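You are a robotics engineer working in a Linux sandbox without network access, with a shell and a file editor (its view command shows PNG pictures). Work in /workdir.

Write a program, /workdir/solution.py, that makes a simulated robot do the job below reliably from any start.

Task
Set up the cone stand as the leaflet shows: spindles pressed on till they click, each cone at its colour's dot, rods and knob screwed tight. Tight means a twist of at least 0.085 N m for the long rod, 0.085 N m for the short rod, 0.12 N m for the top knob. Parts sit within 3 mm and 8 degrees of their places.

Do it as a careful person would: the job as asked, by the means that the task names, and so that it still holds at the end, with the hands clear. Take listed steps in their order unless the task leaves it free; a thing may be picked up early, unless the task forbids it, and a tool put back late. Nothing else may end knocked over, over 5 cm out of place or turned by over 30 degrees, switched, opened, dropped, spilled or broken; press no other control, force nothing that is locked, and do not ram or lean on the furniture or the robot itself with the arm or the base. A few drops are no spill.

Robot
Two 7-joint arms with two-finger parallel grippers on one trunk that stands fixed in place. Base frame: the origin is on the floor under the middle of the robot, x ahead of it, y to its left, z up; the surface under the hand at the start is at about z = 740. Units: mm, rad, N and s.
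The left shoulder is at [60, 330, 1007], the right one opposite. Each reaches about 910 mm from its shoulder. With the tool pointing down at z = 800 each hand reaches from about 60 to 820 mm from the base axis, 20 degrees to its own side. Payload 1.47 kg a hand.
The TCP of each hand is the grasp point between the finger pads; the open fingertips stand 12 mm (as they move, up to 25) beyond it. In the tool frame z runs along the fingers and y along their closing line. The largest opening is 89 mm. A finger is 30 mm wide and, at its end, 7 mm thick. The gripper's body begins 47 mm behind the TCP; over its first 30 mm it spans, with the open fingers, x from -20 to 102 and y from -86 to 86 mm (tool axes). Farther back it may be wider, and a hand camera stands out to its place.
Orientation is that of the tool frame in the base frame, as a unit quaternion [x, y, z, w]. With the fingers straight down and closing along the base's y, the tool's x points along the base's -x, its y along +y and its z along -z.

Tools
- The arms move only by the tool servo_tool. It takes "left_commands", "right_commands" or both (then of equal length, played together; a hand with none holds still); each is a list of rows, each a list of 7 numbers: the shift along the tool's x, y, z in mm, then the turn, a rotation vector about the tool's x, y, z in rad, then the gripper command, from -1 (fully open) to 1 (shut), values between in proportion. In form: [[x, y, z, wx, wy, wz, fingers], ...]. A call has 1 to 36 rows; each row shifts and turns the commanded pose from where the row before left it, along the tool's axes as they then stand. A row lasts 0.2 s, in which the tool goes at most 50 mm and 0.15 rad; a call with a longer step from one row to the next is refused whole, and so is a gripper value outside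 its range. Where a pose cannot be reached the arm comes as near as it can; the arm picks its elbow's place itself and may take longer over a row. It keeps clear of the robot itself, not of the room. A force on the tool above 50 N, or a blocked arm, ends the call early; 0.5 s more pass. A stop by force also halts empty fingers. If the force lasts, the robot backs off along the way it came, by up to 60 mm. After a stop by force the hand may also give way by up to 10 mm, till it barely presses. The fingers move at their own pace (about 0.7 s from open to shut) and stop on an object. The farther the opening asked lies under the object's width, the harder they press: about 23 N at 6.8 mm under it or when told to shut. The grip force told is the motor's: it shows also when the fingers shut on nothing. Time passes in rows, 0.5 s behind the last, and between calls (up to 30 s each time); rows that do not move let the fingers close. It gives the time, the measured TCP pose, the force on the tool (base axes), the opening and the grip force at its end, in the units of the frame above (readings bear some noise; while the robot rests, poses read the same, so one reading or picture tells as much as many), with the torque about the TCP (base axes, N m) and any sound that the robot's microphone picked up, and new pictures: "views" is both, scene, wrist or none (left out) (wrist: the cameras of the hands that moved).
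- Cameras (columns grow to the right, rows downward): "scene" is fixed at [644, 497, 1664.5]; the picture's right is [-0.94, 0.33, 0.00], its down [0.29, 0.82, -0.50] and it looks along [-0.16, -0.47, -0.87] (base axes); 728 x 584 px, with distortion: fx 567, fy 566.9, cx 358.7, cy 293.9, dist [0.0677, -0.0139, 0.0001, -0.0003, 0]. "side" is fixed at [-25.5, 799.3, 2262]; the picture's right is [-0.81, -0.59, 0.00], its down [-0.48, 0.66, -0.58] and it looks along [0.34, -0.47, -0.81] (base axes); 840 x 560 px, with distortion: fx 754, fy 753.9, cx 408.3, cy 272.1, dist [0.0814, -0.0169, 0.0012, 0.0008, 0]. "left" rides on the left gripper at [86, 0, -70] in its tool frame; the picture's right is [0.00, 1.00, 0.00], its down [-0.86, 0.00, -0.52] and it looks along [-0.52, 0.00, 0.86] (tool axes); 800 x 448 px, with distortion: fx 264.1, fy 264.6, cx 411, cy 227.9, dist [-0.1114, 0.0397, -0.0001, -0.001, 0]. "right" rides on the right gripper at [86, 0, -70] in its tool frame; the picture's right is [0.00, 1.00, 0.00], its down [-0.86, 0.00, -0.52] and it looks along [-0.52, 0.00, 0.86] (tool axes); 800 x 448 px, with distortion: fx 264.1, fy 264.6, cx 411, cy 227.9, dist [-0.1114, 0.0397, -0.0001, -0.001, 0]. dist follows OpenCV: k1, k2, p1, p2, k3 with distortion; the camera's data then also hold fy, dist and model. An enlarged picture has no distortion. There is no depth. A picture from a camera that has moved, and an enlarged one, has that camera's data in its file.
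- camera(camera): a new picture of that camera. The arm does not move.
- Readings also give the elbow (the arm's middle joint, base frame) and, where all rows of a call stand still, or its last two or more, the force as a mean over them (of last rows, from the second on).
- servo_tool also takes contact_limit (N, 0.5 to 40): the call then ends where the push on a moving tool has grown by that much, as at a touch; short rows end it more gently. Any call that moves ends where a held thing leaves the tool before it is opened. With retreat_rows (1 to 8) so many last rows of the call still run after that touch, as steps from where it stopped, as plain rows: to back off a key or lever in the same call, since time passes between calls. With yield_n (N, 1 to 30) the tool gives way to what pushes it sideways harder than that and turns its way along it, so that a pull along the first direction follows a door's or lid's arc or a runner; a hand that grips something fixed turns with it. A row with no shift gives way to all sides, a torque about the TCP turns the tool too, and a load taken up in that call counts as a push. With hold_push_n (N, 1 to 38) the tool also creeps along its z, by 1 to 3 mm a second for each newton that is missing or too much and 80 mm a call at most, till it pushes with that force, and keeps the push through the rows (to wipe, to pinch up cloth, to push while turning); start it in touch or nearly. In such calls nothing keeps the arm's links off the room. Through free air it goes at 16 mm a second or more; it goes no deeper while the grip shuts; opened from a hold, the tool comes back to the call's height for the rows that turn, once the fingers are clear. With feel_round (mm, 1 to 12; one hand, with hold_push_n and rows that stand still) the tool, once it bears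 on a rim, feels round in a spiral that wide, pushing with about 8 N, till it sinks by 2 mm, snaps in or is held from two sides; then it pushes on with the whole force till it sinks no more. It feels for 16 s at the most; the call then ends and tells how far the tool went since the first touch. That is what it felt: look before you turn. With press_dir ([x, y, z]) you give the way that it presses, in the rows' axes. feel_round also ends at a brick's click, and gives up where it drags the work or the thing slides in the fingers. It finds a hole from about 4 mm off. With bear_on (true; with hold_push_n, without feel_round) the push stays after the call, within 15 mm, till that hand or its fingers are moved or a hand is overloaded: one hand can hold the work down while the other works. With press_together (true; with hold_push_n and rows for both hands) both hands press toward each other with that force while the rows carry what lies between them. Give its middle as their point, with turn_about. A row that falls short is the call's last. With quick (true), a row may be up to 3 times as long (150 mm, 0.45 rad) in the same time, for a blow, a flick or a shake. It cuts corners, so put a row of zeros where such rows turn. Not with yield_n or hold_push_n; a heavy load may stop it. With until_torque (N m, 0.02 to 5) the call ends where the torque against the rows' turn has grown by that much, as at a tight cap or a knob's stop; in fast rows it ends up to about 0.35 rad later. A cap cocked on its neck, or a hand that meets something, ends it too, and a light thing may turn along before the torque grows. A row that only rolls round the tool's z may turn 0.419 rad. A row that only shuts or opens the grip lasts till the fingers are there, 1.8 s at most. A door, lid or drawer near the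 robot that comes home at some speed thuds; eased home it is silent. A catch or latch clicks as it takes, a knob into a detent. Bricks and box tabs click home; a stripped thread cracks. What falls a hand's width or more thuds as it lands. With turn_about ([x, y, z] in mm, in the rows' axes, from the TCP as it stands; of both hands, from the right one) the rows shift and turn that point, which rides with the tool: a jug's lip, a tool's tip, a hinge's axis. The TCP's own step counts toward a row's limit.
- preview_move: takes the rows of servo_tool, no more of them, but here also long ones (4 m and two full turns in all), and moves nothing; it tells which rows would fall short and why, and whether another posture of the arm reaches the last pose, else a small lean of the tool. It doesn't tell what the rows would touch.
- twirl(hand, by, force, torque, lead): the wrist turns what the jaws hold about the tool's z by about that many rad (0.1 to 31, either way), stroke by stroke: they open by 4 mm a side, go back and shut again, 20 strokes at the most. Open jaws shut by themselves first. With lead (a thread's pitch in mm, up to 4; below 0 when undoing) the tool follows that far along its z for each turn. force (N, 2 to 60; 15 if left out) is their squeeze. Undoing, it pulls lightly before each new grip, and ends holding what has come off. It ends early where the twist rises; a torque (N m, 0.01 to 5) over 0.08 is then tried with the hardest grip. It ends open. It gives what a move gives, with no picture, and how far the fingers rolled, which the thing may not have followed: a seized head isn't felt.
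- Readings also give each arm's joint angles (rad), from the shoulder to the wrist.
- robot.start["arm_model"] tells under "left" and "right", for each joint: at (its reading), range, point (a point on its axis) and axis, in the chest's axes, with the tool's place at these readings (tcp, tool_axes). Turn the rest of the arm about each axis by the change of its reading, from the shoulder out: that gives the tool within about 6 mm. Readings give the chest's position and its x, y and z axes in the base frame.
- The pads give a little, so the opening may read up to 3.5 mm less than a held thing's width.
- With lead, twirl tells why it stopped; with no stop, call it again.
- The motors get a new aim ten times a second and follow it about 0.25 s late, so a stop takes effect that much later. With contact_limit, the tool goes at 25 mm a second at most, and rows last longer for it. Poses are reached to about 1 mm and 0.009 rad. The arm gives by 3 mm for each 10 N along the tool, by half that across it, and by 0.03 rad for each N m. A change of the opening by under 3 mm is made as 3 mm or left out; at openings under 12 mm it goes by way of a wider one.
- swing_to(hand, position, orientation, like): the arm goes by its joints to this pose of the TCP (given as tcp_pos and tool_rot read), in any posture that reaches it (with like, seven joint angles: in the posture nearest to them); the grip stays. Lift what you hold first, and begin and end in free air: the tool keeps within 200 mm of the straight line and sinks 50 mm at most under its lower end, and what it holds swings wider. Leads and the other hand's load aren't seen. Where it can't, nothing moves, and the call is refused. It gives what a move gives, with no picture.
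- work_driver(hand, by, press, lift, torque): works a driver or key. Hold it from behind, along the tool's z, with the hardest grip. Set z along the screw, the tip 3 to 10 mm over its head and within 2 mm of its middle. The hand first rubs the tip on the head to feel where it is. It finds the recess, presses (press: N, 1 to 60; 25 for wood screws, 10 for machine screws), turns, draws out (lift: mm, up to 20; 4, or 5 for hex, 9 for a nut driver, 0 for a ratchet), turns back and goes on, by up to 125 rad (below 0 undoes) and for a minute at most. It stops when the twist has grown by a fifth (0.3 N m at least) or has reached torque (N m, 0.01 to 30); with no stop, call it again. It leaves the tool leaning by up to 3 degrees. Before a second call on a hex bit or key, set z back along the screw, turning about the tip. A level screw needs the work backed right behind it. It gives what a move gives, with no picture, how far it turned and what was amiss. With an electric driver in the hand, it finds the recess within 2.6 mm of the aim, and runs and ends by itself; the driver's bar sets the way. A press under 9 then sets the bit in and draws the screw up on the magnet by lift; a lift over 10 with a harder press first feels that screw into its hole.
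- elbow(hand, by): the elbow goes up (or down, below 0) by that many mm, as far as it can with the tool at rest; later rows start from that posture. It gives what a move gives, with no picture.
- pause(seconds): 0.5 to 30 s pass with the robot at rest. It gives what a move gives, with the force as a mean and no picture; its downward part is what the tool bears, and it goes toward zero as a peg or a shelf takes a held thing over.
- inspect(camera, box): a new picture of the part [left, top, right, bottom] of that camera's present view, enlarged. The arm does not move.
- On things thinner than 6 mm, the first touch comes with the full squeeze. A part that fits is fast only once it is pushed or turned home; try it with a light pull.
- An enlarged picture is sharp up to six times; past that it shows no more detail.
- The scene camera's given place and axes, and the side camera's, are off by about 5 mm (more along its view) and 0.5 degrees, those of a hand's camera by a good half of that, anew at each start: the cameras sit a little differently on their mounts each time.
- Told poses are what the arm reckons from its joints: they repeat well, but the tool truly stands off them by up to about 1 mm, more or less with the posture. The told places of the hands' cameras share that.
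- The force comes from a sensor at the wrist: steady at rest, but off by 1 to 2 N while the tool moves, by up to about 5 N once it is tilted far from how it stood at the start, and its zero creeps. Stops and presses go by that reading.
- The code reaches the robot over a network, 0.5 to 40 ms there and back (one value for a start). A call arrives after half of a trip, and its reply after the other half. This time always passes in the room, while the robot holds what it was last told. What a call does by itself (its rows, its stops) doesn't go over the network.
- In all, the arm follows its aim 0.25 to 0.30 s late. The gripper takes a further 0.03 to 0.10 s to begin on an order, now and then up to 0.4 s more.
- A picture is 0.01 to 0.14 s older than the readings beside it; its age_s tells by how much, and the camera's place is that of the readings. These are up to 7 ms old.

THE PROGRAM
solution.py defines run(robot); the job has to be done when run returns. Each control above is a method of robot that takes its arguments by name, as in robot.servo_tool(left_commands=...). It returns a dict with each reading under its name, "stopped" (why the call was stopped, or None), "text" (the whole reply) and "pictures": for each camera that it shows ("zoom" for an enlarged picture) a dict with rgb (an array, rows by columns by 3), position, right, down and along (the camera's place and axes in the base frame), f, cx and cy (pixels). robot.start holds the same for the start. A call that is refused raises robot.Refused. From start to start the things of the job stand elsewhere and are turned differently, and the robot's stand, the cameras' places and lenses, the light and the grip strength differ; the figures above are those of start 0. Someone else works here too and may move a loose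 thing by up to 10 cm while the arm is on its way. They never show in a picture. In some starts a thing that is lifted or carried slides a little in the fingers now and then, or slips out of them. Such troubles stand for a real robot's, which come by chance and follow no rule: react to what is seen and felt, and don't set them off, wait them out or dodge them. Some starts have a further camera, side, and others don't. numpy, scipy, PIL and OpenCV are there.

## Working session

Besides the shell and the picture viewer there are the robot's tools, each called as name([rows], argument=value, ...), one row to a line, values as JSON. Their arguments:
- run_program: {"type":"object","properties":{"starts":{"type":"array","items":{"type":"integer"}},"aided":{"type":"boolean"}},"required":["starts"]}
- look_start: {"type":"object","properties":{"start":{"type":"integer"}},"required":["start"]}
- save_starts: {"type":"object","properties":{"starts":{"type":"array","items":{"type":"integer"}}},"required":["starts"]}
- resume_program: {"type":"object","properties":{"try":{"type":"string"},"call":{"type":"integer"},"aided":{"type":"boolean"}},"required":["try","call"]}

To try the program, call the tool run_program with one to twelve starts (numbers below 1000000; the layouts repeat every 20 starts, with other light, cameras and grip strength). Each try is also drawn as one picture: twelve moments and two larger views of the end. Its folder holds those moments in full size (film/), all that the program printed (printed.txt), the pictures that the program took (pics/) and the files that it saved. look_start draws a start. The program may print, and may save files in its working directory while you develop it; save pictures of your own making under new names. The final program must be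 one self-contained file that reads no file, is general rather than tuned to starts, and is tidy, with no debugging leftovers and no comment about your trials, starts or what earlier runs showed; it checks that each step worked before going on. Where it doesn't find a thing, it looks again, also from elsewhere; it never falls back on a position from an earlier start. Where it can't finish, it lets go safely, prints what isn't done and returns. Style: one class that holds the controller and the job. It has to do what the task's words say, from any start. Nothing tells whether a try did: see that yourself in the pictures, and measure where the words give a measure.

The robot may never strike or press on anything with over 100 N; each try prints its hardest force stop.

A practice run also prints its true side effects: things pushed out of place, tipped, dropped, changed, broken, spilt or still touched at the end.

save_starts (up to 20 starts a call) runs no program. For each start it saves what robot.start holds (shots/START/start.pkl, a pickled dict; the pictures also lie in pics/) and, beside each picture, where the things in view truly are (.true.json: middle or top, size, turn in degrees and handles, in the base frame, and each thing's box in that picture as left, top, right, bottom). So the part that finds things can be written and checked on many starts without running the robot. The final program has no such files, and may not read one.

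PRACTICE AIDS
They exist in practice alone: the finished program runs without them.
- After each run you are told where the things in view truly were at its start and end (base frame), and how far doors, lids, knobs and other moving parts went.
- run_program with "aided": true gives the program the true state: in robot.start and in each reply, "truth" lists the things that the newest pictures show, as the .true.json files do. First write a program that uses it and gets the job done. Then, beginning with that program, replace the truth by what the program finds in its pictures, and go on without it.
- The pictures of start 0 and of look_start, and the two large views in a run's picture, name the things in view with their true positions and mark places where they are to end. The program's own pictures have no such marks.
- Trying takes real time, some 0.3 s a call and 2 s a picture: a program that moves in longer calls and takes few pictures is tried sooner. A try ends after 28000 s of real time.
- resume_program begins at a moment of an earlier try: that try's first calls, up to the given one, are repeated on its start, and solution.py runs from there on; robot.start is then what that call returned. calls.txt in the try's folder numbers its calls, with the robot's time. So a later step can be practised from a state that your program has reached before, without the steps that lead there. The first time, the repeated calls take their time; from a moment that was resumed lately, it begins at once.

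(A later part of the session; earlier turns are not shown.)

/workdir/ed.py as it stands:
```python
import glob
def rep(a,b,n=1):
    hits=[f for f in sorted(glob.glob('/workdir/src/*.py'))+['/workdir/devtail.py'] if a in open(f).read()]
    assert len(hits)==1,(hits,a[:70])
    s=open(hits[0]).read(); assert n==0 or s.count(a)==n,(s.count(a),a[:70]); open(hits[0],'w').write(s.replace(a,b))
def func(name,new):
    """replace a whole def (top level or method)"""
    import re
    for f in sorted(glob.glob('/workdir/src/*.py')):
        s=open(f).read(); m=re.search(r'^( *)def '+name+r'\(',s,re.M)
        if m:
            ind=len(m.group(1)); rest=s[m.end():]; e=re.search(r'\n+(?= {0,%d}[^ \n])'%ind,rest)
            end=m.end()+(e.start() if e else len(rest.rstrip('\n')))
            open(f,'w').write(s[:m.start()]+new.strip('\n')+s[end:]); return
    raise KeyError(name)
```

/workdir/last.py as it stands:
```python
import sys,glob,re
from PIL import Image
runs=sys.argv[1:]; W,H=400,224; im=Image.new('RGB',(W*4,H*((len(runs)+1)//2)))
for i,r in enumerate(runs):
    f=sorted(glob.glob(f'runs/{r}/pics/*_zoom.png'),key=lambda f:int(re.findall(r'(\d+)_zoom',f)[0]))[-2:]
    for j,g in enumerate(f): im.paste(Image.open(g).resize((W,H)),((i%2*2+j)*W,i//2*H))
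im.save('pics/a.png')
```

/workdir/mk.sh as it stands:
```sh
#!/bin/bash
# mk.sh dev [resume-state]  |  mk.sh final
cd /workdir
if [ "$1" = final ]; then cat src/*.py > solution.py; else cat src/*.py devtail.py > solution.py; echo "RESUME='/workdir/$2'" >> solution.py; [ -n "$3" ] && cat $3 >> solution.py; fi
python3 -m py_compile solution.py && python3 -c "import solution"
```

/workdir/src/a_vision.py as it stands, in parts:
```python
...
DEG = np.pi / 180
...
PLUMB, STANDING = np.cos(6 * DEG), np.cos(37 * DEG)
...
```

resume_program(try="050_start6", call=1486)

```text
start 6: the program ran to its end; ended at 3844 s after 1650 calls; force stops 0; side effects: none; picture: runs/058_start6/film.png
truly, at the start (base frame, mm): cone stand base middle [606.0, -35.0, 752.0], turned -87.0 degrees; cone pad middle [455.0, 362.0, 750.0], turned -90.0 degrees; cone holder middle [535.0, 362.0, 763.0], turned -90.0 degrees; yellow thread cone middle [700.0, -362.0, 787.0], turned -101.0 degrees; cone pad middle [455.0, 284.0, 750.0], turned -90.0 degrees; cone holder middle [534.0, 261.0, 763.0], turned 42.0 degrees; red thread cone middle [601.0, -199.0, 793.0], turned -89.0 degrees; cone pad middle [455.0, 206.0, 750.0], turned -90.0 degrees; cone holder middle [535.0, 206.0, 763.0], turned -90.0 degrees; green thread cone middle [606.0, -432.0, 793.0], turned -89.0 degrees; cone pad middle [455.0, 128.0, 750.0], turned -90.0 degrees; cone holder middle [535.0, 128.0, 763.0], turned -90.0 degrees; blue thread cone middle [697.0, -273.0, 787.0], turned -51.0 degrees; thread guide ring middle [447.0, -397.0, 755.0], turned -39.0 degrees; cone spindle middle [574.0, 370.0, 752.0], turned 30.0 degrees; cone spindle middle [590.0, 309.0, 752.0], turned -84.0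 degrees
truly, at the end (base frame, mm): cone stand base middle [606.0, -35.0, 752.0], turned -87.0 degrees; cone pad middle [554.0, 11.0, 758.0], turned 162.0 degrees; cone holder middle [652.0, 16.0, 783.0], turned -120.0 degrees; yellow thread cone middle [555.0, 12.0, 810.0], turned -111.0 degrees; cone pad middle [653.0, 16.0, 758.0], turned -120.0 degrees; cone holder middle [555.0, 11.0, 783.0], turned 22.0 degrees; red thread cone middle [561.0, -88.0, 810.0], turned -109.0 degrees; cone pad middle [658.0, -81.0, 758.0], turned -70.0 degrees; cone holder middle [560.0, -87.0, 783.0], turned -70.0 degrees; green thread cone middle [652.0, 16.0, 810.0], turned -148.0 degrees; cone pad middle [560.0, -87.0, 758.0], turned -150.0 degrees; cone holder middle [658.0, -82.0, 783.0], turned -110.0 degrees; blue thread cone middle [658.0, -81.0, 810.0], turned 19.0 degrees; thread guide ring middle [607.0, -35.0, 920.0], turned 33.0 degrees; cone spindle middle [555.0, 11.0, 783.0], turned 134.0 degrees; cone spindle middle [658.0, -81.0, 783.0], turned 96.0 degrees
Trouble: the knob didn't stand and had to be tipped over.
Trouble: the knob didn't stand and had to be tipped over.
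Trouble: the knob didn't stand and had to be tipped over.
Trouble: the knob didn't stand and had to be tipped over.
Trouble: the knob didn't stand and had to be tipped over.
Trouble: the knob didn't stand and had to be tipped over.
Trouble: the knob didn't stand and had to be tipped over.
The cone stand is set up.
calls 3136 views 495 real 1119
```

```bash
cd /workdir; W=190 ./lg 058_start6 | grep  "plan\|LANDED\|DROP\|MISHAP\|STOP.*o 2[0-9]\|o 2[0-9].*STOP" | cut -c1-180 | head -50
```

```text
  plan left right [598.3 148.7 763.9] [0.0,0.0,-1.0] cost 1.0 {'spin': 2.79,'lean': 0.0,'narrow': 0.0} lean 0 
!!!!! MISHAP 1509 the knob didn't stand and had to be tipped over
  plan left right [445.5  36.6 749.9] [-0.57,-0.75,0.34] cost 12.9 {'floor': 739.89,'way': 1.0,'pitch': -0.25,'rock': 0.0,'cover': 28.0,'lift': 0.0,'narrow': 0.0} lean 0 
1682 servo l [448.2,14.4,768.6] F [-1.2,1.4,0.4] Tz 0.14 o 27.8 j -2.423 t 2118 cont=4 STOP 8 (left hand): the force on the t
!!!!! MISHAP 1684 the knob didn't stand and had to be tipped over
  plan right right [446.4   5.9 740.1] [-0.0,0.0,1.0] cost 0.0 {'spin': 3.84,'lean': 0.0,'narrow': 0.0} lean 0 
  DROP at [ -92.1 -282.9  148.7]
  LANDED [array([ -78. ,-144.5])] [0.3]
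  plan right left [ 443.  -468.1  755.3] [-0.74,0.59,0.33] cost 18.8 {'floor': 745.89,'way': -1.0,'pitch': 0.0,'rock': 0.0,'cover': 24.0,'lift': 4.5,'narrow': 0.0} lean 0 
!!!!! MISHAP 2023 the knob didn't stand and had to be tipped over
  plan left right [449.4 -20.9 758. ] [-0.0,-0.0,-1.0] cost 1.0 {'spin': 2.09,'lean': 0.0,'narrow': 0.0} lean 0 
!!!!! MISHAP 2190 the knob didn't stand and had to be tipped over
  plan right left [433.5  71.1 758.1] [0.0,0.0,-1.0] cost 5.3 {'spin': 4.71,'lean': 0.26,'narrow': 0.0} lean 0 
!!!!! MISHAP 2360 the knob didn't stand and had to be tipped over
  plan left right [434.6  78.5 750.1] [-0.24,-0.91,0.33] cost 16.7 {'floor': 739.89,'way': 1.0,'pitch': -0.5,'rock': -0.14,'cover': 28.0,'lift': 0.0,'narrow': 0.0} lean 0 
!!!!! MISHAP 2533 the knob didn't stand and had to be tipped over
  plan right right [449.2   6.9 740.2] [-0.0,0.0,1.0] cost 0.0 {'spin': 3.84,'lean': 0.0,'narrow': 0.0} lean 0 
  DROP at [ -88.1 -273.5   95.3]
  LANDED [array([-141.,   8.])] [0.3]
  plan right left [ 371.8 -307.5  756. ] [0.58,0.75,0.31] cost 15.1 {'floor': 745.89,'way': 1.0,'pitch': -0.25,'rock': 0.0,'cover': 28.0,'lift': 4.5,'narrow': 0.0} lean 0 
2871 servo r [449.5,-9.7,769.8] F [0.6,1.0,0.9] Tz 0.12 o 28.1 j -2.412 t 3505 cont=4 STOP 8 (right hand): the force on the 
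!!!!! MISHAP 2873 the knob didn't stand and had to be tipped over
  plan right right [446.9   2.6 740.2] [-0.0,0.0,1.0] cost 0.0 {'spin': 3.84,'lean': 0.0,'narrow': 0.0} lean 0 
3041 servo r [606.4,-35.4,961.8] F [-0.3,0.8,0.5] Tz 0.07 o 27.8 j -0.026 t 3678 cont=4 STOP 6 (right hand): the force on the 
3097 servo r [606.1,-34.8,958.8] F [1.1,2.0,1.3] Tz -0.01 o 27.8 j -0.771 t 3799 hold=3 unti=0.06 STOP 13 (right hand): the torque grew 
```

```bash
cd /workdir && python - <<'E'
from ed import rep, func
rep("tilt = (76 if axis[2] > STANDING else 45) * DEG","tilt = (76 if axis[2] > STANDING else 45 if axis[0] > 0 else -30) * DEG")
rep("for other in mishaps) == 8 or","for other in mishaps) == 10 or")
E
awk 'length>120' src/*.py; diff <(cat src_048/*.py) <(cat src/*.py) | grep '^>' | cut -c1-130 | sed -n 1,200p | wc -l; ls runs/058_start6/st | sort -n | tr '\n' ' '; python chk.py 2>&1 | tail -12
```

```text
81
1486.pkl 1509.pkl 1657.pkl 1684.pkl 1834.pkl 1854.pkl 1997.pkl 2023.pkl 2168.pkl 2190.pkl 2338.pkl 2360.pkl 2507.pkl 2533.pkl 2683.pkl 2704.pkl 2848.pkl 2873.pkl 3018.pkl unused local .ConeStand.plan_handover lean
unused local .ConeStand.plan_handover tips
unused local .ConeStand.plan_handover body
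unused local .ConeStand.plan_put_down level
unused local .ConeStand.plan_put_down cost
unused local .ConeStand.drag_out way
unused local .ConeStand.drag_out shifts
unused local .ConeStand.drag_out tightness
unused local .Dev.swing_arm k
unused local .Dev.swing_arm j
unused local .Dev.swing_arm o
unused local .ss cost
```

```bash
cd /workdir && ./mk.sh dev "058_start6:1997" x8.py
```

```text
(no output)
```

resume_program(try="058_start6", call=1997)

```text
start 6: the program ran to its end; ended at 2841 s after 296 calls; force stops 0; side effects: none; picture: runs/059_start6/film.png
truly, at the start (base frame, mm): cone stand base middle [606.0, -35.0, 752.0], turned -87.0 degrees; cone pad middle [455.0, 362.0, 750.0], turned -90.0 degrees; cone holder middle [535.0, 362.0, 763.0], turned -90.0 degrees; yellow thread cone middle [700.0, -362.0, 787.0], turned -101.0 degrees; cone pad middle [455.0, 284.0, 750.0], turned -90.0 degrees; cone holder middle [534.0, 261.0, 763.0], turned 42.0 degrees; red thread cone middle [601.0, -199.0, 793.0], turned -89.0 degrees; cone pad middle [455.0, 206.0, 750.0], turned -90.0 degrees; cone holder middle [535.0, 206.0, 763.0], turned -90.0 degrees; green thread cone middle [606.0, -432.0, 793.0], turned -89.0 degrees; cone pad middle [455.0, 128.0, 750.0], turned -90.0 degrees; cone holder middle [535.0, 128.0, 763.0], turned -90.0 degrees; blue thread cone middle [697.0, -273.0, 787.0], turned -51.0 degrees; thread guide ring middle [447.0, -397.0, 755.0], turned -39.0 degrees; cone spindle middle [574.0, 370.0, 752.0], turned 30.0 degrees; cone spindle middle [590.0, 309.0, 752.0], turned -84.0 degrees
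truly, at the end (base frame, mm): cone stand base middle [606.0, -35.0, 752.0], turned -87.0 degrees; cone pad middle [554.0, 11.0, 758.0], turned 162.0 degrees; yellow thread cone middle [555.0, 12.0, 810.0], turned -111.0 degrees; cone pad middle [653.0, 16.0, 758.0], turned -120.0 degrees; red thread cone middle [561.0, -88.0, 810.0], turned -109.0 degrees; cone pad middle [658.0, -81.0, 758.0], turned -70.0 degrees; cone holder middle [560.0, -87.0, 783.0], turned -70.0 degrees; green thread cone middle [652.0, 16.0, 810.0], turned -148.0 degrees; cone pad middle [560.0, -87.0, 758.0], turned -150.0 degrees; blue thread cone middle [658.0, -81.0, 810.0], turned 19.0 degrees; thread guide ring middle [606.0, -36.0, 920.0], turned 33.0 degrees; cone spindle middle [560.0, -87.0, 783.0], turned 106.0 degrees; long rod middle [606.0, -35.0, 807.0], turned -79.0 degrees; short rod middle [606.0, -35.0, 894.0], turned -80.0 degrees; top knob middle [606.0, -35.0, 938.0], turned -130.0 degrees; cone tray middle [503.0, -318.0, 747.0], turned -89.0 degrees
Trouble: the knob didn't stand and had to be tipped over.
The cone stand is set up.
calls 2293 views 344 real 355
```

```bash
cd /workdir && ./mk.sh final && cp solution.py sol_060.py && rm -rf src_060 && cp -r src src_060 && python -c "import ast;ast.parse(open('solution.py').read())" && wc -l solution.py && grep -n "open(\|pickle\|truth\|Dev\b" solution.py | head; md5sum solution.py
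```

```text
2064 solution.py
2e1c7addb6cc5b71ba7824560f054778  solution.py
```

run_program(starts=[73,80,81,82,83,84,85])

```text
start 73: the program ran to its end; ended at 1444 s after 1044 calls; force stops 0; side effects: none; picture: runs/060_start73/film.png
truly, at the start (base frame, mm): cone stand base middle [499.0, 16.0, 752.0], turned -89.0 degrees; cone pad middle [319.0, 414.0, 750.0], turned -88.0 degrees; cone holder middle [399.0, 417.0, 763.0], turned -88.0 degrees; yellow thread cone middle [611.0, -294.0, 787.0], turned 118.0 degrees; cone pad middle [322.0, 336.0, 750.0], turned -88.0 degrees; cone holder middle [477.0, 242.0, 763.0], turned 27.0 degrees; red thread cone middle [517.0, -148.0, 793.0], turned -90.0 degrees; cone pad middle [324.0, 258.0, 750.0], turned -88.0 degrees; cone holder middle [404.0, 261.0, 763.0], turned -88.0 degrees; green thread cone middle [517.0, -382.0, 793.0], turned -90.0 degrees; cone pad middle [327.0, 180.0, 750.0], turned -88.0 degrees; cone holder middle [407.0, 183.0, 763.0], turned -88.0 degrees; blue thread cone middle [611.0, -201.0, 787.0], turned -96.0 degrees; thread guide ring middle [392.0, -349.0, 755.0], turned 165.0 degrees; cone spindle middle [469.0, 419.0, 775.0], turned -88.0 degrees; cone spindle middle [561.0, 361.0, 746.0], turned 120.0 degrees
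truly, at the end (base frame, mm): cone stand base middle [499.0, 16.0, 752.0], turned -89.0 degrees; cone pad middle [449.0, 65.0, 758.0], turned 61.0 degrees; cone holder middle [449.0, 64.0, 783.0], turned -129.0 degrees; yellow thread cone middle [449.0, 64.0, 810.0], turned 108.0 degrees; cone pad middle [547.0, 66.0, 758.0], turned -118.0 degrees; cone holder middle [547.0, 66.0, 783.0], turned 7.0 degrees; red thread cone middle [450.0, -33.0, 810.0], turned -99.0 degrees; cone pad middle [548.0, -32.0, 758.0], turned -128.0 degrees; cone holder middle [450.0, -33.0, 783.0], turned -119.0 degrees; green thread cone middle [548.0, 65.0, 810.0], turned -180.0 degrees; cone pad middle [450.0, -33.0, 758.0], turned 122.0 degrees; cone holder middle [548.0, -32.0, 783.0], turned -116.0 degrees; blue thread cone middle [547.0, -30.0, 810.0], turned -26.0 degrees; thread guide ring middle [499.0, 17.0, 920.0], turned 152.0 degrees; cone spindle middle [547.0, 66.0, 783.0], turned -131.0 degrees; cone spindle middle [450.0, -33.0, 783.0], turned 141.0 degrees
The cone stand is set up.

start 80: the program ran to its end; ended at 1544 s after 1103 calls; force stops 0; side effects: none; picture: runs/060_start80/film.png
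truly, at the start (base frame, mm): cone stand base middle [599.0, -34.0, 752.0], turned -95.0 degrees; cone pad middle [455.0, 362.0, 750.0], turned -90.0 degrees; cone holder middle [546.0, 343.0, 763.0], turned -60.0 degrees; yellow thread cone middle [594.0, -368.0, 793.0], turned -83.0 degrees; cone pad middle [455.0, 284.0, 750.0], turned -90.0 degrees; cone holder middle [527.0, 237.0, 763.0], turned 81.0 degrees; red thread cone middle [702.0, -190.0, 787.0], turned 34.0 degrees; cone pad middle [455.0, 206.0, 750.0], turned -90.0 degrees; cone holder middle [716.0, 301.0, 757.0], turned -12.0 degrees; green thread cone middle [614.0, -452.0, 793.0], turned 95.0 degrees; cone pad middle [455.0, 128.0, 750.0], turned -90.0 degrees; cone holder middle [562.0, 114.0, 763.0], turned 15.0 degrees; blue thread cone middle [819.0, -307.0, 787.0], turned 77.0 degrees; thread guide ring middle [454.0, -416.0, 755.0], turned -83.0 degrees; cone spindle middle [605.0, 362.0, 775.0], turned -90.0 degrees; cone spindle middle [635.0, 233.0, 753.0], turned -164.0 degrees
truly, at the end (base frame, mm): cone stand base middle [599.0, -34.0, 752.0], turned -95.0 degrees; cone pad middle [546.0, -78.0, 758.0], turned 140.0 degrees; cone holder middle [546.0, -78.0, 783.0], turned -101.0 degrees; yellow thread cone middle [555.0, 20.0, 810.0], turned -73.0 degrees; cone pad middle [652.0, 11.0, 758.0], turned -120.0 degrees; cone holder middle [652.0, 12.0, 783.0], turned 62.0 degrees; red thread cone middle [546.0, -78.0, 810.0], turned 4.0 degrees; cone pad middle [643.0, -86.0, 758.0], turned -71.0 degrees; cone holder middle [554.0, 20.0, 783.0], turned -74.0 degrees; green thread cone middle [652.0, 12.0, 810.0], turned 25.0 degrees; cone pad middle [554.0, 20.0, 758.0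], turned -150.0 degrees; cone holder middle [643.0, -86.0, 783.0], turned -11.0 degrees; blue thread cone middle [643.0, -85.0, 810.0], turned 137.0 degrees; thread guide ring middle [599.0, -34.0, 920.0], turned -95.0 degrees; cone spindle middle [546.0, -78.0, 783.0], turned -130.0 degrees; cone spindle middle [554.0, 20.0, 783.0], turned 118.0 degrees
The cone stand is set up.

start 81: the program ran to its end; ended at 1699 s after 1276 calls; force stops 0; side effects: none; picture: runs/060_start81/film.png
truly, at the start (base frame, mm): cone stand base middle [504.0, -31.0, 752.0], turned -93.0 degrees; cone pad middle [354.0, 370.0, 750.0], turned -90.0 degrees; cone holder middle [446.0, 389.0, 763.0], turned -126.0 degrees; yellow thread cone middle [534.0, -363.0, 793.0], turned -82.0 degrees; cone pad middle [354.0, 292.0, 750.0], turned -90.0 degrees; cone holder middle [598.0, 275.0, 757.0], turned -140.0 degrees; red thread cone middle [514.0, -209.0, 793.0], turned -82.0 degrees; cone pad middle [336.0, 207.0, 750.0], turned 85.0 degrees; cone holder middle [611.0, 187.0, 757.0], turned 45.0 degrees; green thread cone middle [545.0, -441.0, 793.0], turned -82.0 degrees; cone pad middle [354.0, 136.0, 750.0], turned -90.0 degrees; cone holder middle [445.0, 153.0, 763.0], turned 100.0 degrees; blue thread cone middle [524.0, -286.0, 793.0], turned -82.0 degrees; thread guide ring middle [395.0, -413.0, 755.0], turned -82.0 degrees; cone spindle middle [521.0, 375.0, 752.0], turned 1.0 degrees; cone spindle middle [492.0, 322.0, 752.0], turned 109.0 degrees
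truly, at the end (base frame, mm): cone stand base middle [502.0, -31.0, 752.0], turned -92.0 degrees; cone pad middle [455.0, 20.0, 758.0], turned 140.0 degrees; cone holder middle [456.0, 20.0, 783.0], turned -177.0 degrees; yellow thread cone middle [457.0, 20.0, 810.0], turned -72.0 degrees; cone pad middle [549.0, -83.0, 758.0], turned -130.0 degrees; cone holder middle [554.0, 15.0, 783.0], turned -160.0 degrees; red thread cone middle [451.0, -79.0, 810.0], turned -87.0 degrees; cone pad middle [553.0, 16.0, 758.0], turned 111.0 degrees; cone holder middle [452.0, -78.0, 783.0], turned 34.0 degrees; green thread cone middle [554.0, 14.0, 810.0], turned -153.0 degrees; cone pad middle [452.0, -77.0, 758.0], turned -149.0 degrees; cone holder middle [549.0, -82.0, 783.0], turned 77.0 degrees; blue thread cone middle [549.0, -82.0, 810.0], turned 7.0 degrees; thread guide ring middle [502.0, -31.0, 920.0], turned -93.0 degrees; cone spindle middle [456.0, 20.0, 783.0], turned 121.0 degrees; cone spindle middle [554.0, 16.0, 783.0], turned 109.0 degrees
Trouble: the ring slid in the fingers.
The cone stand is set up.

start 82: the program ran to its end; ended at 1888 s after 1371 calls; force stops 0; side effects: none; picture: runs/060_start82/film.png
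truly, at the start (base frame, mm): cone stand base middle [597.0, -41.0, 752.0], turned -95.0 degrees; cone pad middle [455.0, 362.0, 750.0], turned -90.0 degrees; cone holder middle [535.0, 362.0, 763.0], turned -90.0 degrees; yellow thread cone middle [605.0, -338.0, 793.0], turned -18.0 degrees; cone pad middle [455.0, 284.0, 750.0], turned -90.0 degrees; cone holder middle [564.0, 307.0, 763.0], turned -171.0 degrees; red thread cone middle [571.0, -211.0, 793.0], turned 40.0 degrees; cone pad middle [455.0, 206.0, 750.0], turned -90.0 degrees; cone holder middle [701.0, 209.0, 757.0], turned 9.0 degrees; green thread cone middle [617.0, -432.0, 793.0], turned -90.0 degrees; cone pad middle [455.0, 128.0, 750.0], turned -90.0 degrees; cone holder middle [521.0, 151.0, 763.0], turned -35.0 degrees; blue thread cone middle [706.0, -220.0, 787.0], turned -30.0 degrees; thread guide ring middle [472.0, -385.0, 755.0], turned -90.0 degrees; cone spindle middle [605.0, 362.0, 775.0], turned -90.0 degrees; cone spindle middle [637.0, 254.0, 754.0], turned 12.0 degrees
truly, at the end (base frame, mm): cone stand base middle [597.0, -41.0, 752.0], turned -95.0 degrees; cone pad middle [552.0, 13.0, 758.0], turned 151.0 degrees; cone holder middle [552.0, 12.0, 783.0], turned -123.0 degrees; yellow thread cone middle [552.0, 13.0, 810.0], turned 16.0 degrees; cone pad middle [650.0, 5.0, 758.0], turned -119.0 degrees; cone holder middle [545.0, -86.0, 783.0], turned 170.0 degrees; red thread cone middle [545.0, -86.0, 810.0], turned 40.0 degrees; cone pad middle [642.0, -93.0, 758.0], turned -70.0 degrees; cone holder middle [649.0, 4.0, 783.0], turned -12.0 degrees; green thread cone middle [650.0, 4.0, 810.0], turned -154.0 degrees; cone pad middle [544.0, -85.0, 758.0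], turned -150.0 degrees; cone holder middle [642.0, -93.0, 783.0], turned -64.0 degrees; blue thread cone middle [642.0, -92.0, 810.0], turned 30.0 degrees; thread guide ring middle [597.0, -41.0, 920.0], turned -96.0 degrees; cone spindle middle [650.0, 4.0, 783.0], turned -105.0 degrees; cone spindle middle [544.0, -85.0, 783.0], turned 96.0 degrees
Trouble: the spindle slid in the fingers.
Trouble: the cone for the yellow corner won't go on.
The cone stand is set up.

start 83: the program ran to its end; ended at 1630 s after 1181 calls; force stops 0; side effects: none; picture: runs/060_start83/film.png
truly, at the start (base frame, mm): cone stand base middle [603.0, 75.0, 752.0], turned -89.0 degrees; cone pad middle [445.0, 470.0, 750.0], turned -90.0 degrees; cone holder middle [508.0, 456.0, 763.0], turned 23.0 degrees; yellow thread cone middle [576.0, -261.0, 793.0], turned -98.0 degrees; cone pad middle [445.0, 392.0, 750.0], turned -90.0 degrees; cone holder middle [520.0, 290.0, 763.0], turned 165.0 degrees; red thread cone middle [694.0, -84.0, 787.0], turned 32.0 degrees; cone pad middle [445.0, 314.0, 750.0], turned -90.0 degrees; cone holder middle [608.0, 356.0, 763.0], turned -17.0 degrees; green thread cone middle [566.0, -338.0, 793.0], turned -98.0 degrees; cone pad middle [444.0, 236.0, 750.0], turned -90.0 degrees; cone holder middle [509.0, 216.0, 763.0], turned 157.0 degrees; blue thread cone middle [758.0, -251.0, 787.0], turned -78.0 degrees; thread guide ring middle [428.0, -272.0, 755.0], turned -98.0 degrees; cone spindle middle [555.0, 477.0, 752.0], turned -49.0 degrees; cone spindle middle [614.0, 426.0, 752.0], turned -40.0 degrees
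truly, at the end (base frame, mm): cone stand base middle [602.0, 75.0, 752.0], turned -89.0 degrees; cone pad middle [553.0, 123.0, 758.0], turned 160.0 degrees; cone holder middle [555.0, 24.0, 783.0], turned -35.0 degrees; yellow thread cone middle [553.0, 122.0, 810.0], turned -118.0 degrees; cone pad middle [650.0, 125.0, 758.0], turned -110.0 degrees; cone holder middle [553.0, 122.0, 783.0], turned 154.0 degrees; red thread cone middle [554.0, 25.0, 810.0], turned 23.0 degrees; cone pad middle [653.0, 27.0, 758.0], turned -120.0 degrees; cone holder middle [653.0, 26.0, 783.0], turned -49.0 degrees; green thread cone middle [651.0, 125.0, 810.0], turned 177.0 degrees; cone pad middle [555.0, 25.0, 758.0], turned -140.0 degrees; cone holder middle [650.0, 125.0, 783.0], turned 148.0 degrees; blue thread cone middle [653.0, 25.0, 810.0], turned -19.0 degrees; thread guide ring middle [603.0, 74.0, 920.0], turned -91.0 degrees; cone spindle middle [650.0, 125.0, 783.0], turned 118.0 degrees; cone spindle middle [554.0, 25.0, 783.0], turned 117.0 degrees
The cone stand is set up.

start 84: the program ran to its end; ended at 1662 s after 1205 calls; force stops 0; side effects: none; picture: runs/060_start84/film.png
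truly, at the start (base frame, mm): cone stand base middle [507.0, 65.0, 752.0], turned -90.0 degrees; cone pad middle [355.0, 462.0, 750.0], turned -90.0 degrees; cone holder middle [435.0, 462.0, 763.0], turned -90.0 degrees; yellow thread cone middle [502.0, -267.0, 793.0], turned -91.0 degrees; cone pad middle [355.0, 384.0, 750.0], turned -90.0 degrees; cone holder middle [590.0, 378.0, 757.0], turned 30.0 degrees; red thread cone middle [504.0, -111.0, 793.0], turned -91.0 degrees; cone pad middle [355.0, 306.0, 750.0], turned -90.0 degrees; cone holder middle [456.0, 310.0, 763.0], turned 83.0 degrees; green thread cone middle [501.0, -345.0, 793.0], turned -91.0 degrees; cone pad middle [355.0, 228.0, 750.0], turned -90.0 degrees; cone holder middle [423.0, 209.0, 763.0], turned 162.0 degrees; blue thread cone middle [643.0, -160.0, 787.0], turned 129.0 degrees; thread guide ring middle [356.0, -309.0, 755.0], turned -116.0 degrees; cone spindle middle [505.0, 462.0, 775.0], turned -90.0 degrees; cone spindle middle [435.0, 372.0, 752.0], turned 85.0 degrees
truly, at the end (base frame, mm): cone stand base middle [506.0, 65.0, 752.0], turned -90.0 degrees; cone pad middle [458.0, 114.0, 758.0], turned 50.0 degrees; cone holder middle [457.0, 16.0, 783.0], turned -142.0 degrees; yellow thread cone middle [457.0, 115.0, 810.0], turned -111.0 degrees; cone pad middle [555.0, 16.0, 758.0], turned -125.0 degrees; cone holder middle [555.0, 16.0, 783.0], turned -8.0 degrees; red thread cone middle [457.0, 17.0, 810.0], turned -111.0 degrees; cone pad middle [555.0, 114.0, 758.0], turned -117.0 degrees; cone holder middle [457.0, 114.0, 783.0], turned 52.0 degrees; green thread cone middle [556.0, 114.0, 810.0], turned -170.0 degrees; cone pad middle [457.0, 16.0,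 758.0], turned -39.0 degrees; cone holder middle [555.0, 114.0, 783.0], turned 149.0 degrees; blue thread cone middle [554.0, 16.0, 810.0], turned -152.0 degrees; thread guide ring middle [507.0, 65.0, 920.0], turned -90.0 degrees; cone spindle middle [555.0, 16.0, 783.0], turned -139.0 degrees; cone spindle middle [457.0, 114.0, 783.0], turned -82.0 degrees
Trouble: the spindle slipped out of the fingers.
The cone stand is set up.

start 85: the program ran to its end; ended at 1887 s after 1347 calls; force stops 0; side effects: none; picture: runs/060_start85/film.png
truly, at the start (base frame, mm): cone stand base middle [508.0, 6.0, 752.0], turned -90.0 degrees; cone pad middle [332.0, 421.0, 750.0], turned -94.0 degrees; cone holder middle [412.0, 416.0, 763.0], turned -94.0 degrees; yellow thread cone middle [517.0, -304.0, 793.0], turned -90.0 degrees; cone pad middle [327.0, 344.0, 750.0], turned -94.0 degrees; cone holder middle [581.0, 377.0, 757.0], turned -138.0 degrees; red thread cone middle [622.0, -175.0, 787.0], turned -23.0 degrees; cone pad middle [321.0, 266.0, 750.0], turned -94.0 degrees; cone holder middle [398.0, 334.0, 763.0], turned -8.0 degrees; green thread cone middle [517.0, -382.0, 793.0], turned -90.0 degrees; cone pad middle [305.0, 186.0, 750.0], turned 54.0 degrees; cone holder middle [382.0, 199.0, 763.0], turned -53.0 degrees; blue thread cone middle [495.0, -231.0, 793.0], turned 5.0 degrees; thread guide ring middle [393.0, -348.0, 755.0], turned 80.0 degrees; cone spindle middle [482.0, 411.0, 775.0], turned -94.0 degrees; cone spindle middle [621.0, 298.0, 746.0], turned 91.0 degrees
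truly, at the end (base frame, mm): cone stand base middle [507.0, 7.0, 752.0], turned -90.0 degrees; cone pad middle [458.0, -43.0, 758.0], turned 135.0 degrees; cone holder middle [458.0, -43.0, 783.0], turned -144.0 degrees; yellow thread cone middle [459.0, 55.0, 810.0], turned -100.0 degrees; cone pad middle [556.0, 55.0, 758.0], turned -125.0 degrees; cone holder middle [556.0, 55.0, 783.0], turned -167.0 degrees; red thread cone middle [458.0, -43.0, 810.0], turned -52.0 degrees; cone pad middle [556.0, -42.0, 758.0], turned -133.0 degrees; cone holder middle [458.0, 55.0, 783.0], turned -41.0 degrees; green thread cone middle [557.0, 54.0, 810.0], turned -179.0 degrees; cone pad middle [457.0, 56.0, 758.0], turned 94.0 degrees; cone holder middle [557.0, -42.0, 783.0], turned -82.0 degrees; blue thread cone middle [556.0, -42.0, 810.0], turned 34.0 degrees; thread guide ring middle [508.0, 6.0, 920.0], turned 150.0 degrees; cone spindle middle [556.0, 56.0, 783.0], turned -135.0 degrees; cone spindle middle [458.0, -43.0, 783.0], turned 116.0 degrees
Trouble: the cone slipped out of the fingers.
Trouble: the cone slid in the fingers.
The cone stand is set up.
```

```bash
cd /workdir && cat meas.py | tail -15; cat > meas_more.py <<'E'
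D={73:(499,16,-89, 449,64, 450,-33, 548,65, 547,-30, 499,17,152),
80:(599,-34,-95, 555,20, 546,-78, 652,12, 643,-85, 599,-34,-95),
81:(502,-31,-92, 457,20, 451,-79, 554,14, 549,-82, 502,-31,-93),
82:(597,-41,-95, 552,13, 545,-86, 650,4, 642,-92, 597,-41,-96),
83:(602,75,-89, 553,122, 554,25, 651,125, 653,25, 603,74,-91),
84:(506,65,-90, 457,115, 457,17, 556,114, 554,16, 507,65,-90),
85:(507,7,-90, 459,55, 458,-43, 557,54, 556,-42, 508,6,150)}
E
python meas.py | tail -8; R="060_start73 060_start80 060_start81 060_start82 060_start83 060_start84 060_start85"; OMP_NUM_THREADS=1 python fine.py $R; python last.py $R
```

```text
import numpy as np,sys
# base x,y,yaw ; yellow, red, green, blue ; ring x,y,yaw
D={40:(599,-34,-95,555,19,548,-79,653,10,643,-86,599,-33,-95),
41:(502,-31,-92,455,20,452,-79,553,15,550,-81,502,-31,-93),
42:(596,-42,-95,552,12,543,-86,650,4,640,-94,597,-41,-94),
43:(603,75,-89,554,123,555,25,650,126,653,27,603,75,-89),
44:(507,65,-90,458,116,457,18,556,115,556,16,507,65,-90),
45:(508,5,-90,460,55,460,-44,556,55,557,-43,508,6,150)}
exec(open('meas_more.py').read())
for k,d in D.items():
    a=np.radians(d[2]+90); R=np.array([[np.cos(a),-np.sin(a)],[np.sin(a),np.cos(a)]])
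    e=[np.linalg.norm(np.array(d[3+2*i:5+2*i])-d[:2]-R@np.array(c)*49.2) for i,c in enumerate([(-1,1),(-1,-1),(1,1),(1,-1)])]
    print(k,np.round(e,1),'ring',round(np.hypot(d[11]-d[0],d[12]-d[1]),1),(d[13]-d[2]+60)%120-60)
73 [0.3 1.2 1.2 3.1] ring 1.0 1
80 [1.  0.8 1.3 2.4] ring 0.0 0
81 [2.5 0.6 2.7 0.5] ring 0.0 -1
82 [0.8 1.3 0.4 2.3] ring 0.0 -1
83 [1.7 0.3 0.7 1.9] ring 1.4 -2
84 [0.8 1.2 0.8 1.2] ring 1.0 0
85 [1.7 0.8 2.3 0.3] ring 1.4 0
060_start73 G Y R B [2.  0.3 0.2 1.7] [[1.8, -0.9], [0.1, -0.3], [-0.1, 0.2], [-0.9, 1.4]] spread 0.8 n [2 3 3 2]
060_start80 G Y R B [0.6 1.1 0.5 1.8] [[0.5, 0.4], [0.9, 0.6], [0.1, -0.5], [-0.5, 1.7]] spread 0.6 n [2 3 3 2]
060_start81 G Y R B [0.8 0.6 0.5 0.1] [[0.2, -0.8], [0.6, 0.0], [0.1, -0.5], [0.1, -0.1]] spread 0.5 n [1 3 3 2]
060_start82 G Y R B [1.  0.8 0.6 0.9] [[-0.4, -0.9], [-0.4, 0.7], [0.6, -0.0], [0.2, 0.9]] spread 0.6 n [1 2 2 2]
060_start83 G Y R B [0.8 1.  0.7 1.7] [[0.8, -0.2], [0.5, -0.8], [-0.6, 0.3], [0.5, -1.6]] spread 0.1 n [1 2 2 1]
060_start84 G Y R B [0.7 1.7 0.8 0.8] [[0.5, 0.4], [0.1, 1.7], [-0.4, 0.7], [-0.7, 0.4]] spread 0.7 n [1 2 2 1]
060_start85 G Y R B [1.5 1.  1.3 1.5] [[0.6, -1.3], [0.8, -0.5], [-1.1, 0.6], [-1.4, -0.1]] spread 0.7 n [1 2 2 2]
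```

View /workdir/pics/a.png

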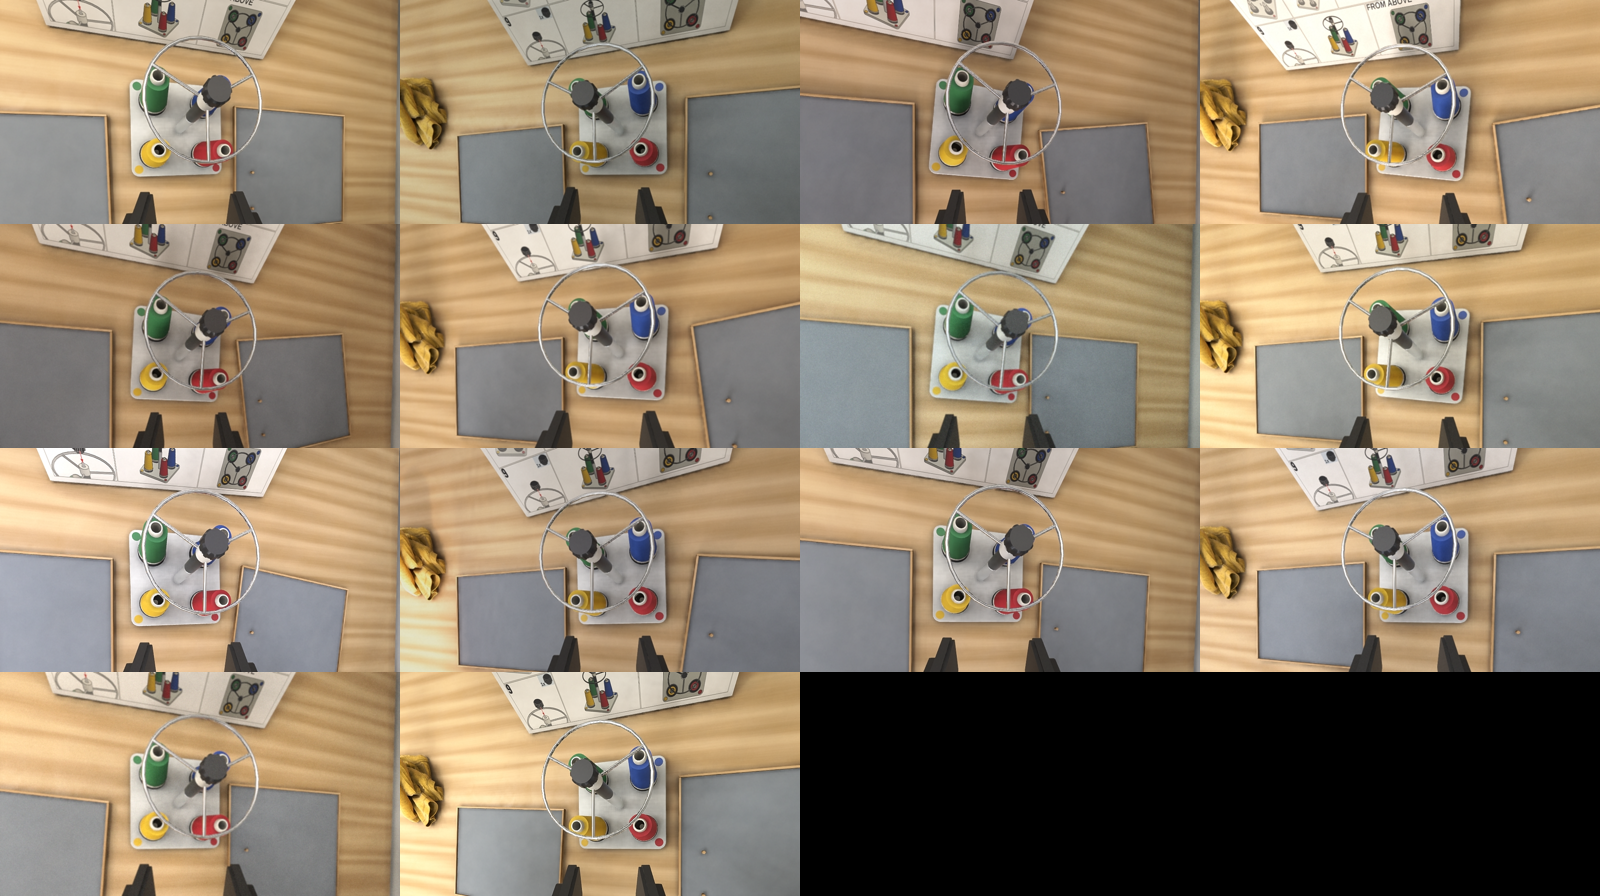

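```bash
cd /workdir && cat fine.py; ls runs | awk -F_ '{print $1}' | uniq -c | tail -28 | tr '\n' ';'; OMP_NUM_THREADS=1 python fine.py 049_start66 049_start67 049_start68 049_start69 049_start70 049_start72 048_start60 048_start61 048_start62 048_start63 048_start64 048_start65 048_start77 | cut -c1-130
```

```text
"""fine.py runs...: cone offsets from the plate's dots, in the closing pictures"""
import sys,glob,re,json,numpy as np
from PIL import Image
import sol_036 as S
def load(f):
    d=json.load(open(f[:-3]+'json')); d['rgb']=np.array(Image.open(f).convert('RGB')); return d
def view(p,fix):
    v=S.make_view(p,fix); v.white=np.full(3,220.); return v
for run in sys.argv[1:]:
    F=sorted(glob.glob(f'runs/{run}/pics/*_zoom.png'),key=lambda f:int(re.findall(r'(\d+)_zoom',f)[0]))
    v=view(load(F[0]),np.zeros(6)); p0=S.part('plate',[560,0,754],yaw=0.)
    p=S.search_plate(v,p0,260,np.arange(-45,45,5)*S.DEG); ray=p.foot-v.eye; p=S.moved(p,foot=p.foot+ray/ray[2]*(754-p.foot[2]))
    fl,p,e1=S.mounting_error([view(load(f),np.zeros(6)) for f in F[1:7]],p)
    fr,p,e2=S.mounting_error([view(load(f),np.zeros(6)) for f in F[7:13]],p)
    res=[]
    for f,fix in zip(F[-3:],(fr,fl,fr)):
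        v=view(load(f),fix); q=S.search_plate(v,p,8,np.array([-2,0,2])*S.DEG); q=S.moved(q,foot=np.r_[(q.foot+(q.foot-v.eye)/(q.foot-v.eye)[2]*(p.foot[2]-q.foot[2]))[:2],p.foot[2]])
        dots=S.seen_dots(v,q)
        if len(dots)<2: res.append(np.full((4,2),np.nan)); continue
        A=S.CORNERS[list(dots),:2]*S.DOT_OFFSET; B=np.array([d.foot[:2] for d in dots.values()])
        a=(A-A.mean(0))@[1,1j]; b=(B-B.mean(0))@[1,1j]; yaw=np.angle((b*a.conj()).sum()); c=B.mean(0)@[1,1j]-np.exp(1j*yaw)*(A.mean(0)@[1,1j])
        q=S.moved(q,foot=np.array([c.real,c.imag,p.foot[2]]),yaw=yaw); r=[]
        for k in S.CORNERS:
            t=S.part('cone',S.on_plate(q,k*S.STUD_OFFSET+9*S.UP),cover=[S.part('knob',q.foot+175.8*S.UP),S.part('short rod',q.foot+95*S.UP),S.part('long rod',q.foot)]); s=S.settle([v],t,0)
            r.append((s.foot-t.foot)[:2] if s.score>0.6 else [np.nan]*2)
        res.append(r)
    res=np.array(res); m=np.nanmean(res,0)
    print(run,'G Y R B',np.linalg.norm(m,axis=1).round(1),m.round(1).tolist(),'spread',np.nanmax(abs(res-m)).round(1),'n',np.isfinite(res[...,0]).sum(0),flush=True)
      1 033;      7 034;      1 035;      6 036;      7 037;      7 038;      2 039;      1 040;      1 041;      1 042;      1 043;      1 044;      4 045;      6 046;      3 047;      7 048;      7 049;      4 050;      1 051;      1 052;      1 053;      1 054;      1 055;      1 056;      1 057;      1 058;      1 059;      7 060;049_start66 G Y R B [1.  1.1 0.2 0.9] [[-0.1, -1.0], [0.7, -0.9], [-0.2, -0.1], [0.3, 0.9]] spread 0.3 n [1 3 3 2]
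049_start67 G Y R B [1.6 0.9 1.  0.8] [[1.6, -0.1], [-0.8, 0.2], [-1.0, -0.3], [-0.8, 0.2]] spread 0.2 n [2 3 3 2]
049_start68 G Y R B [2.3 1.1 1.  0.7] [[-2.3, 0.0], [1.1, -0.1], [-0.1, -1.0], [-0.6, -0.2]] spread 0.4 n [1 3 3 2]
049_start69 G Y R B [0.6 1.3 0.5 0.8] [[-0.4, -0.5], [1.0, -0.9], [-0.4, 0.2], [0.2, 0.8]] spread 0.4 n [1 3 3 2]
049_start70 G Y R B [0.9 1.3 1.3 1. ] [[-0.8, -0.4], [0.7, -1.1], [1.1, 0.5], [0.8, 0.6]] spread 0.5 n [2 3 3 2]
049_start72 G Y R B [0.5 0.7 0.7 0.7] [[0.4, 0.3], [0.3, 0.7], [0.7, 0.0], [-0.6, -0.4]] spread 0.4 n [1 2 2 1]
048_start60 G Y R B [0.6 0.6 0.8 1.9] [[0.3, -0.6], [0.5, -0.2], [-0.8, 0.3], [-1.3, -1.3]] spread 1.0 n [2 3 3 2]
048_start61 G Y R B [0.9 1.  0.3 1.1] [[-0.0, -0.9], [-0.2, -1.0], [0.2, 0.3], [1.1, 0.2]] spread 1.0 n [2 3 3 2]
048_start62 G Y R B [1.1 0.7 1.6 0.2] [[0.6, -0.9], [-0.2, -0.7], [1.4, -0.7], [-0.2, 0.0]] spread 0.4 n [2 3 3 2]
048_start63 G Y R B [0.8 1.2 0.2 1.4] [[0.7, 0.2], [1.0, 0.7], [0.2, 0.0], [-1.1, -0.9]] spread 0.4 n [1 3 3 2]
048_start64 G Y R B [1.  0.8 1.2 1.6] [[0.9, -0.4], [0.4, 0.7], [1.2, 0.1], [-1.1, 1.2]] spread 0.6 n [2 3 3 2]
048_start65 G Y R B [1.9 1.  0.1 0.1] [[-1.6, -0.9], [0.6, -0.8], [0.1, -0.1], [0.0, -0.1]] spread 0.3 n [2 3 3 2]
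048_start77 G Y R B [0.8 1.1 1.5 1. ] [[0.6, -0.5], [1.1, 0.0], [1.1, 0.9], [0.7, 0.7]] spread 1.0 n [1 3 3 2]
```

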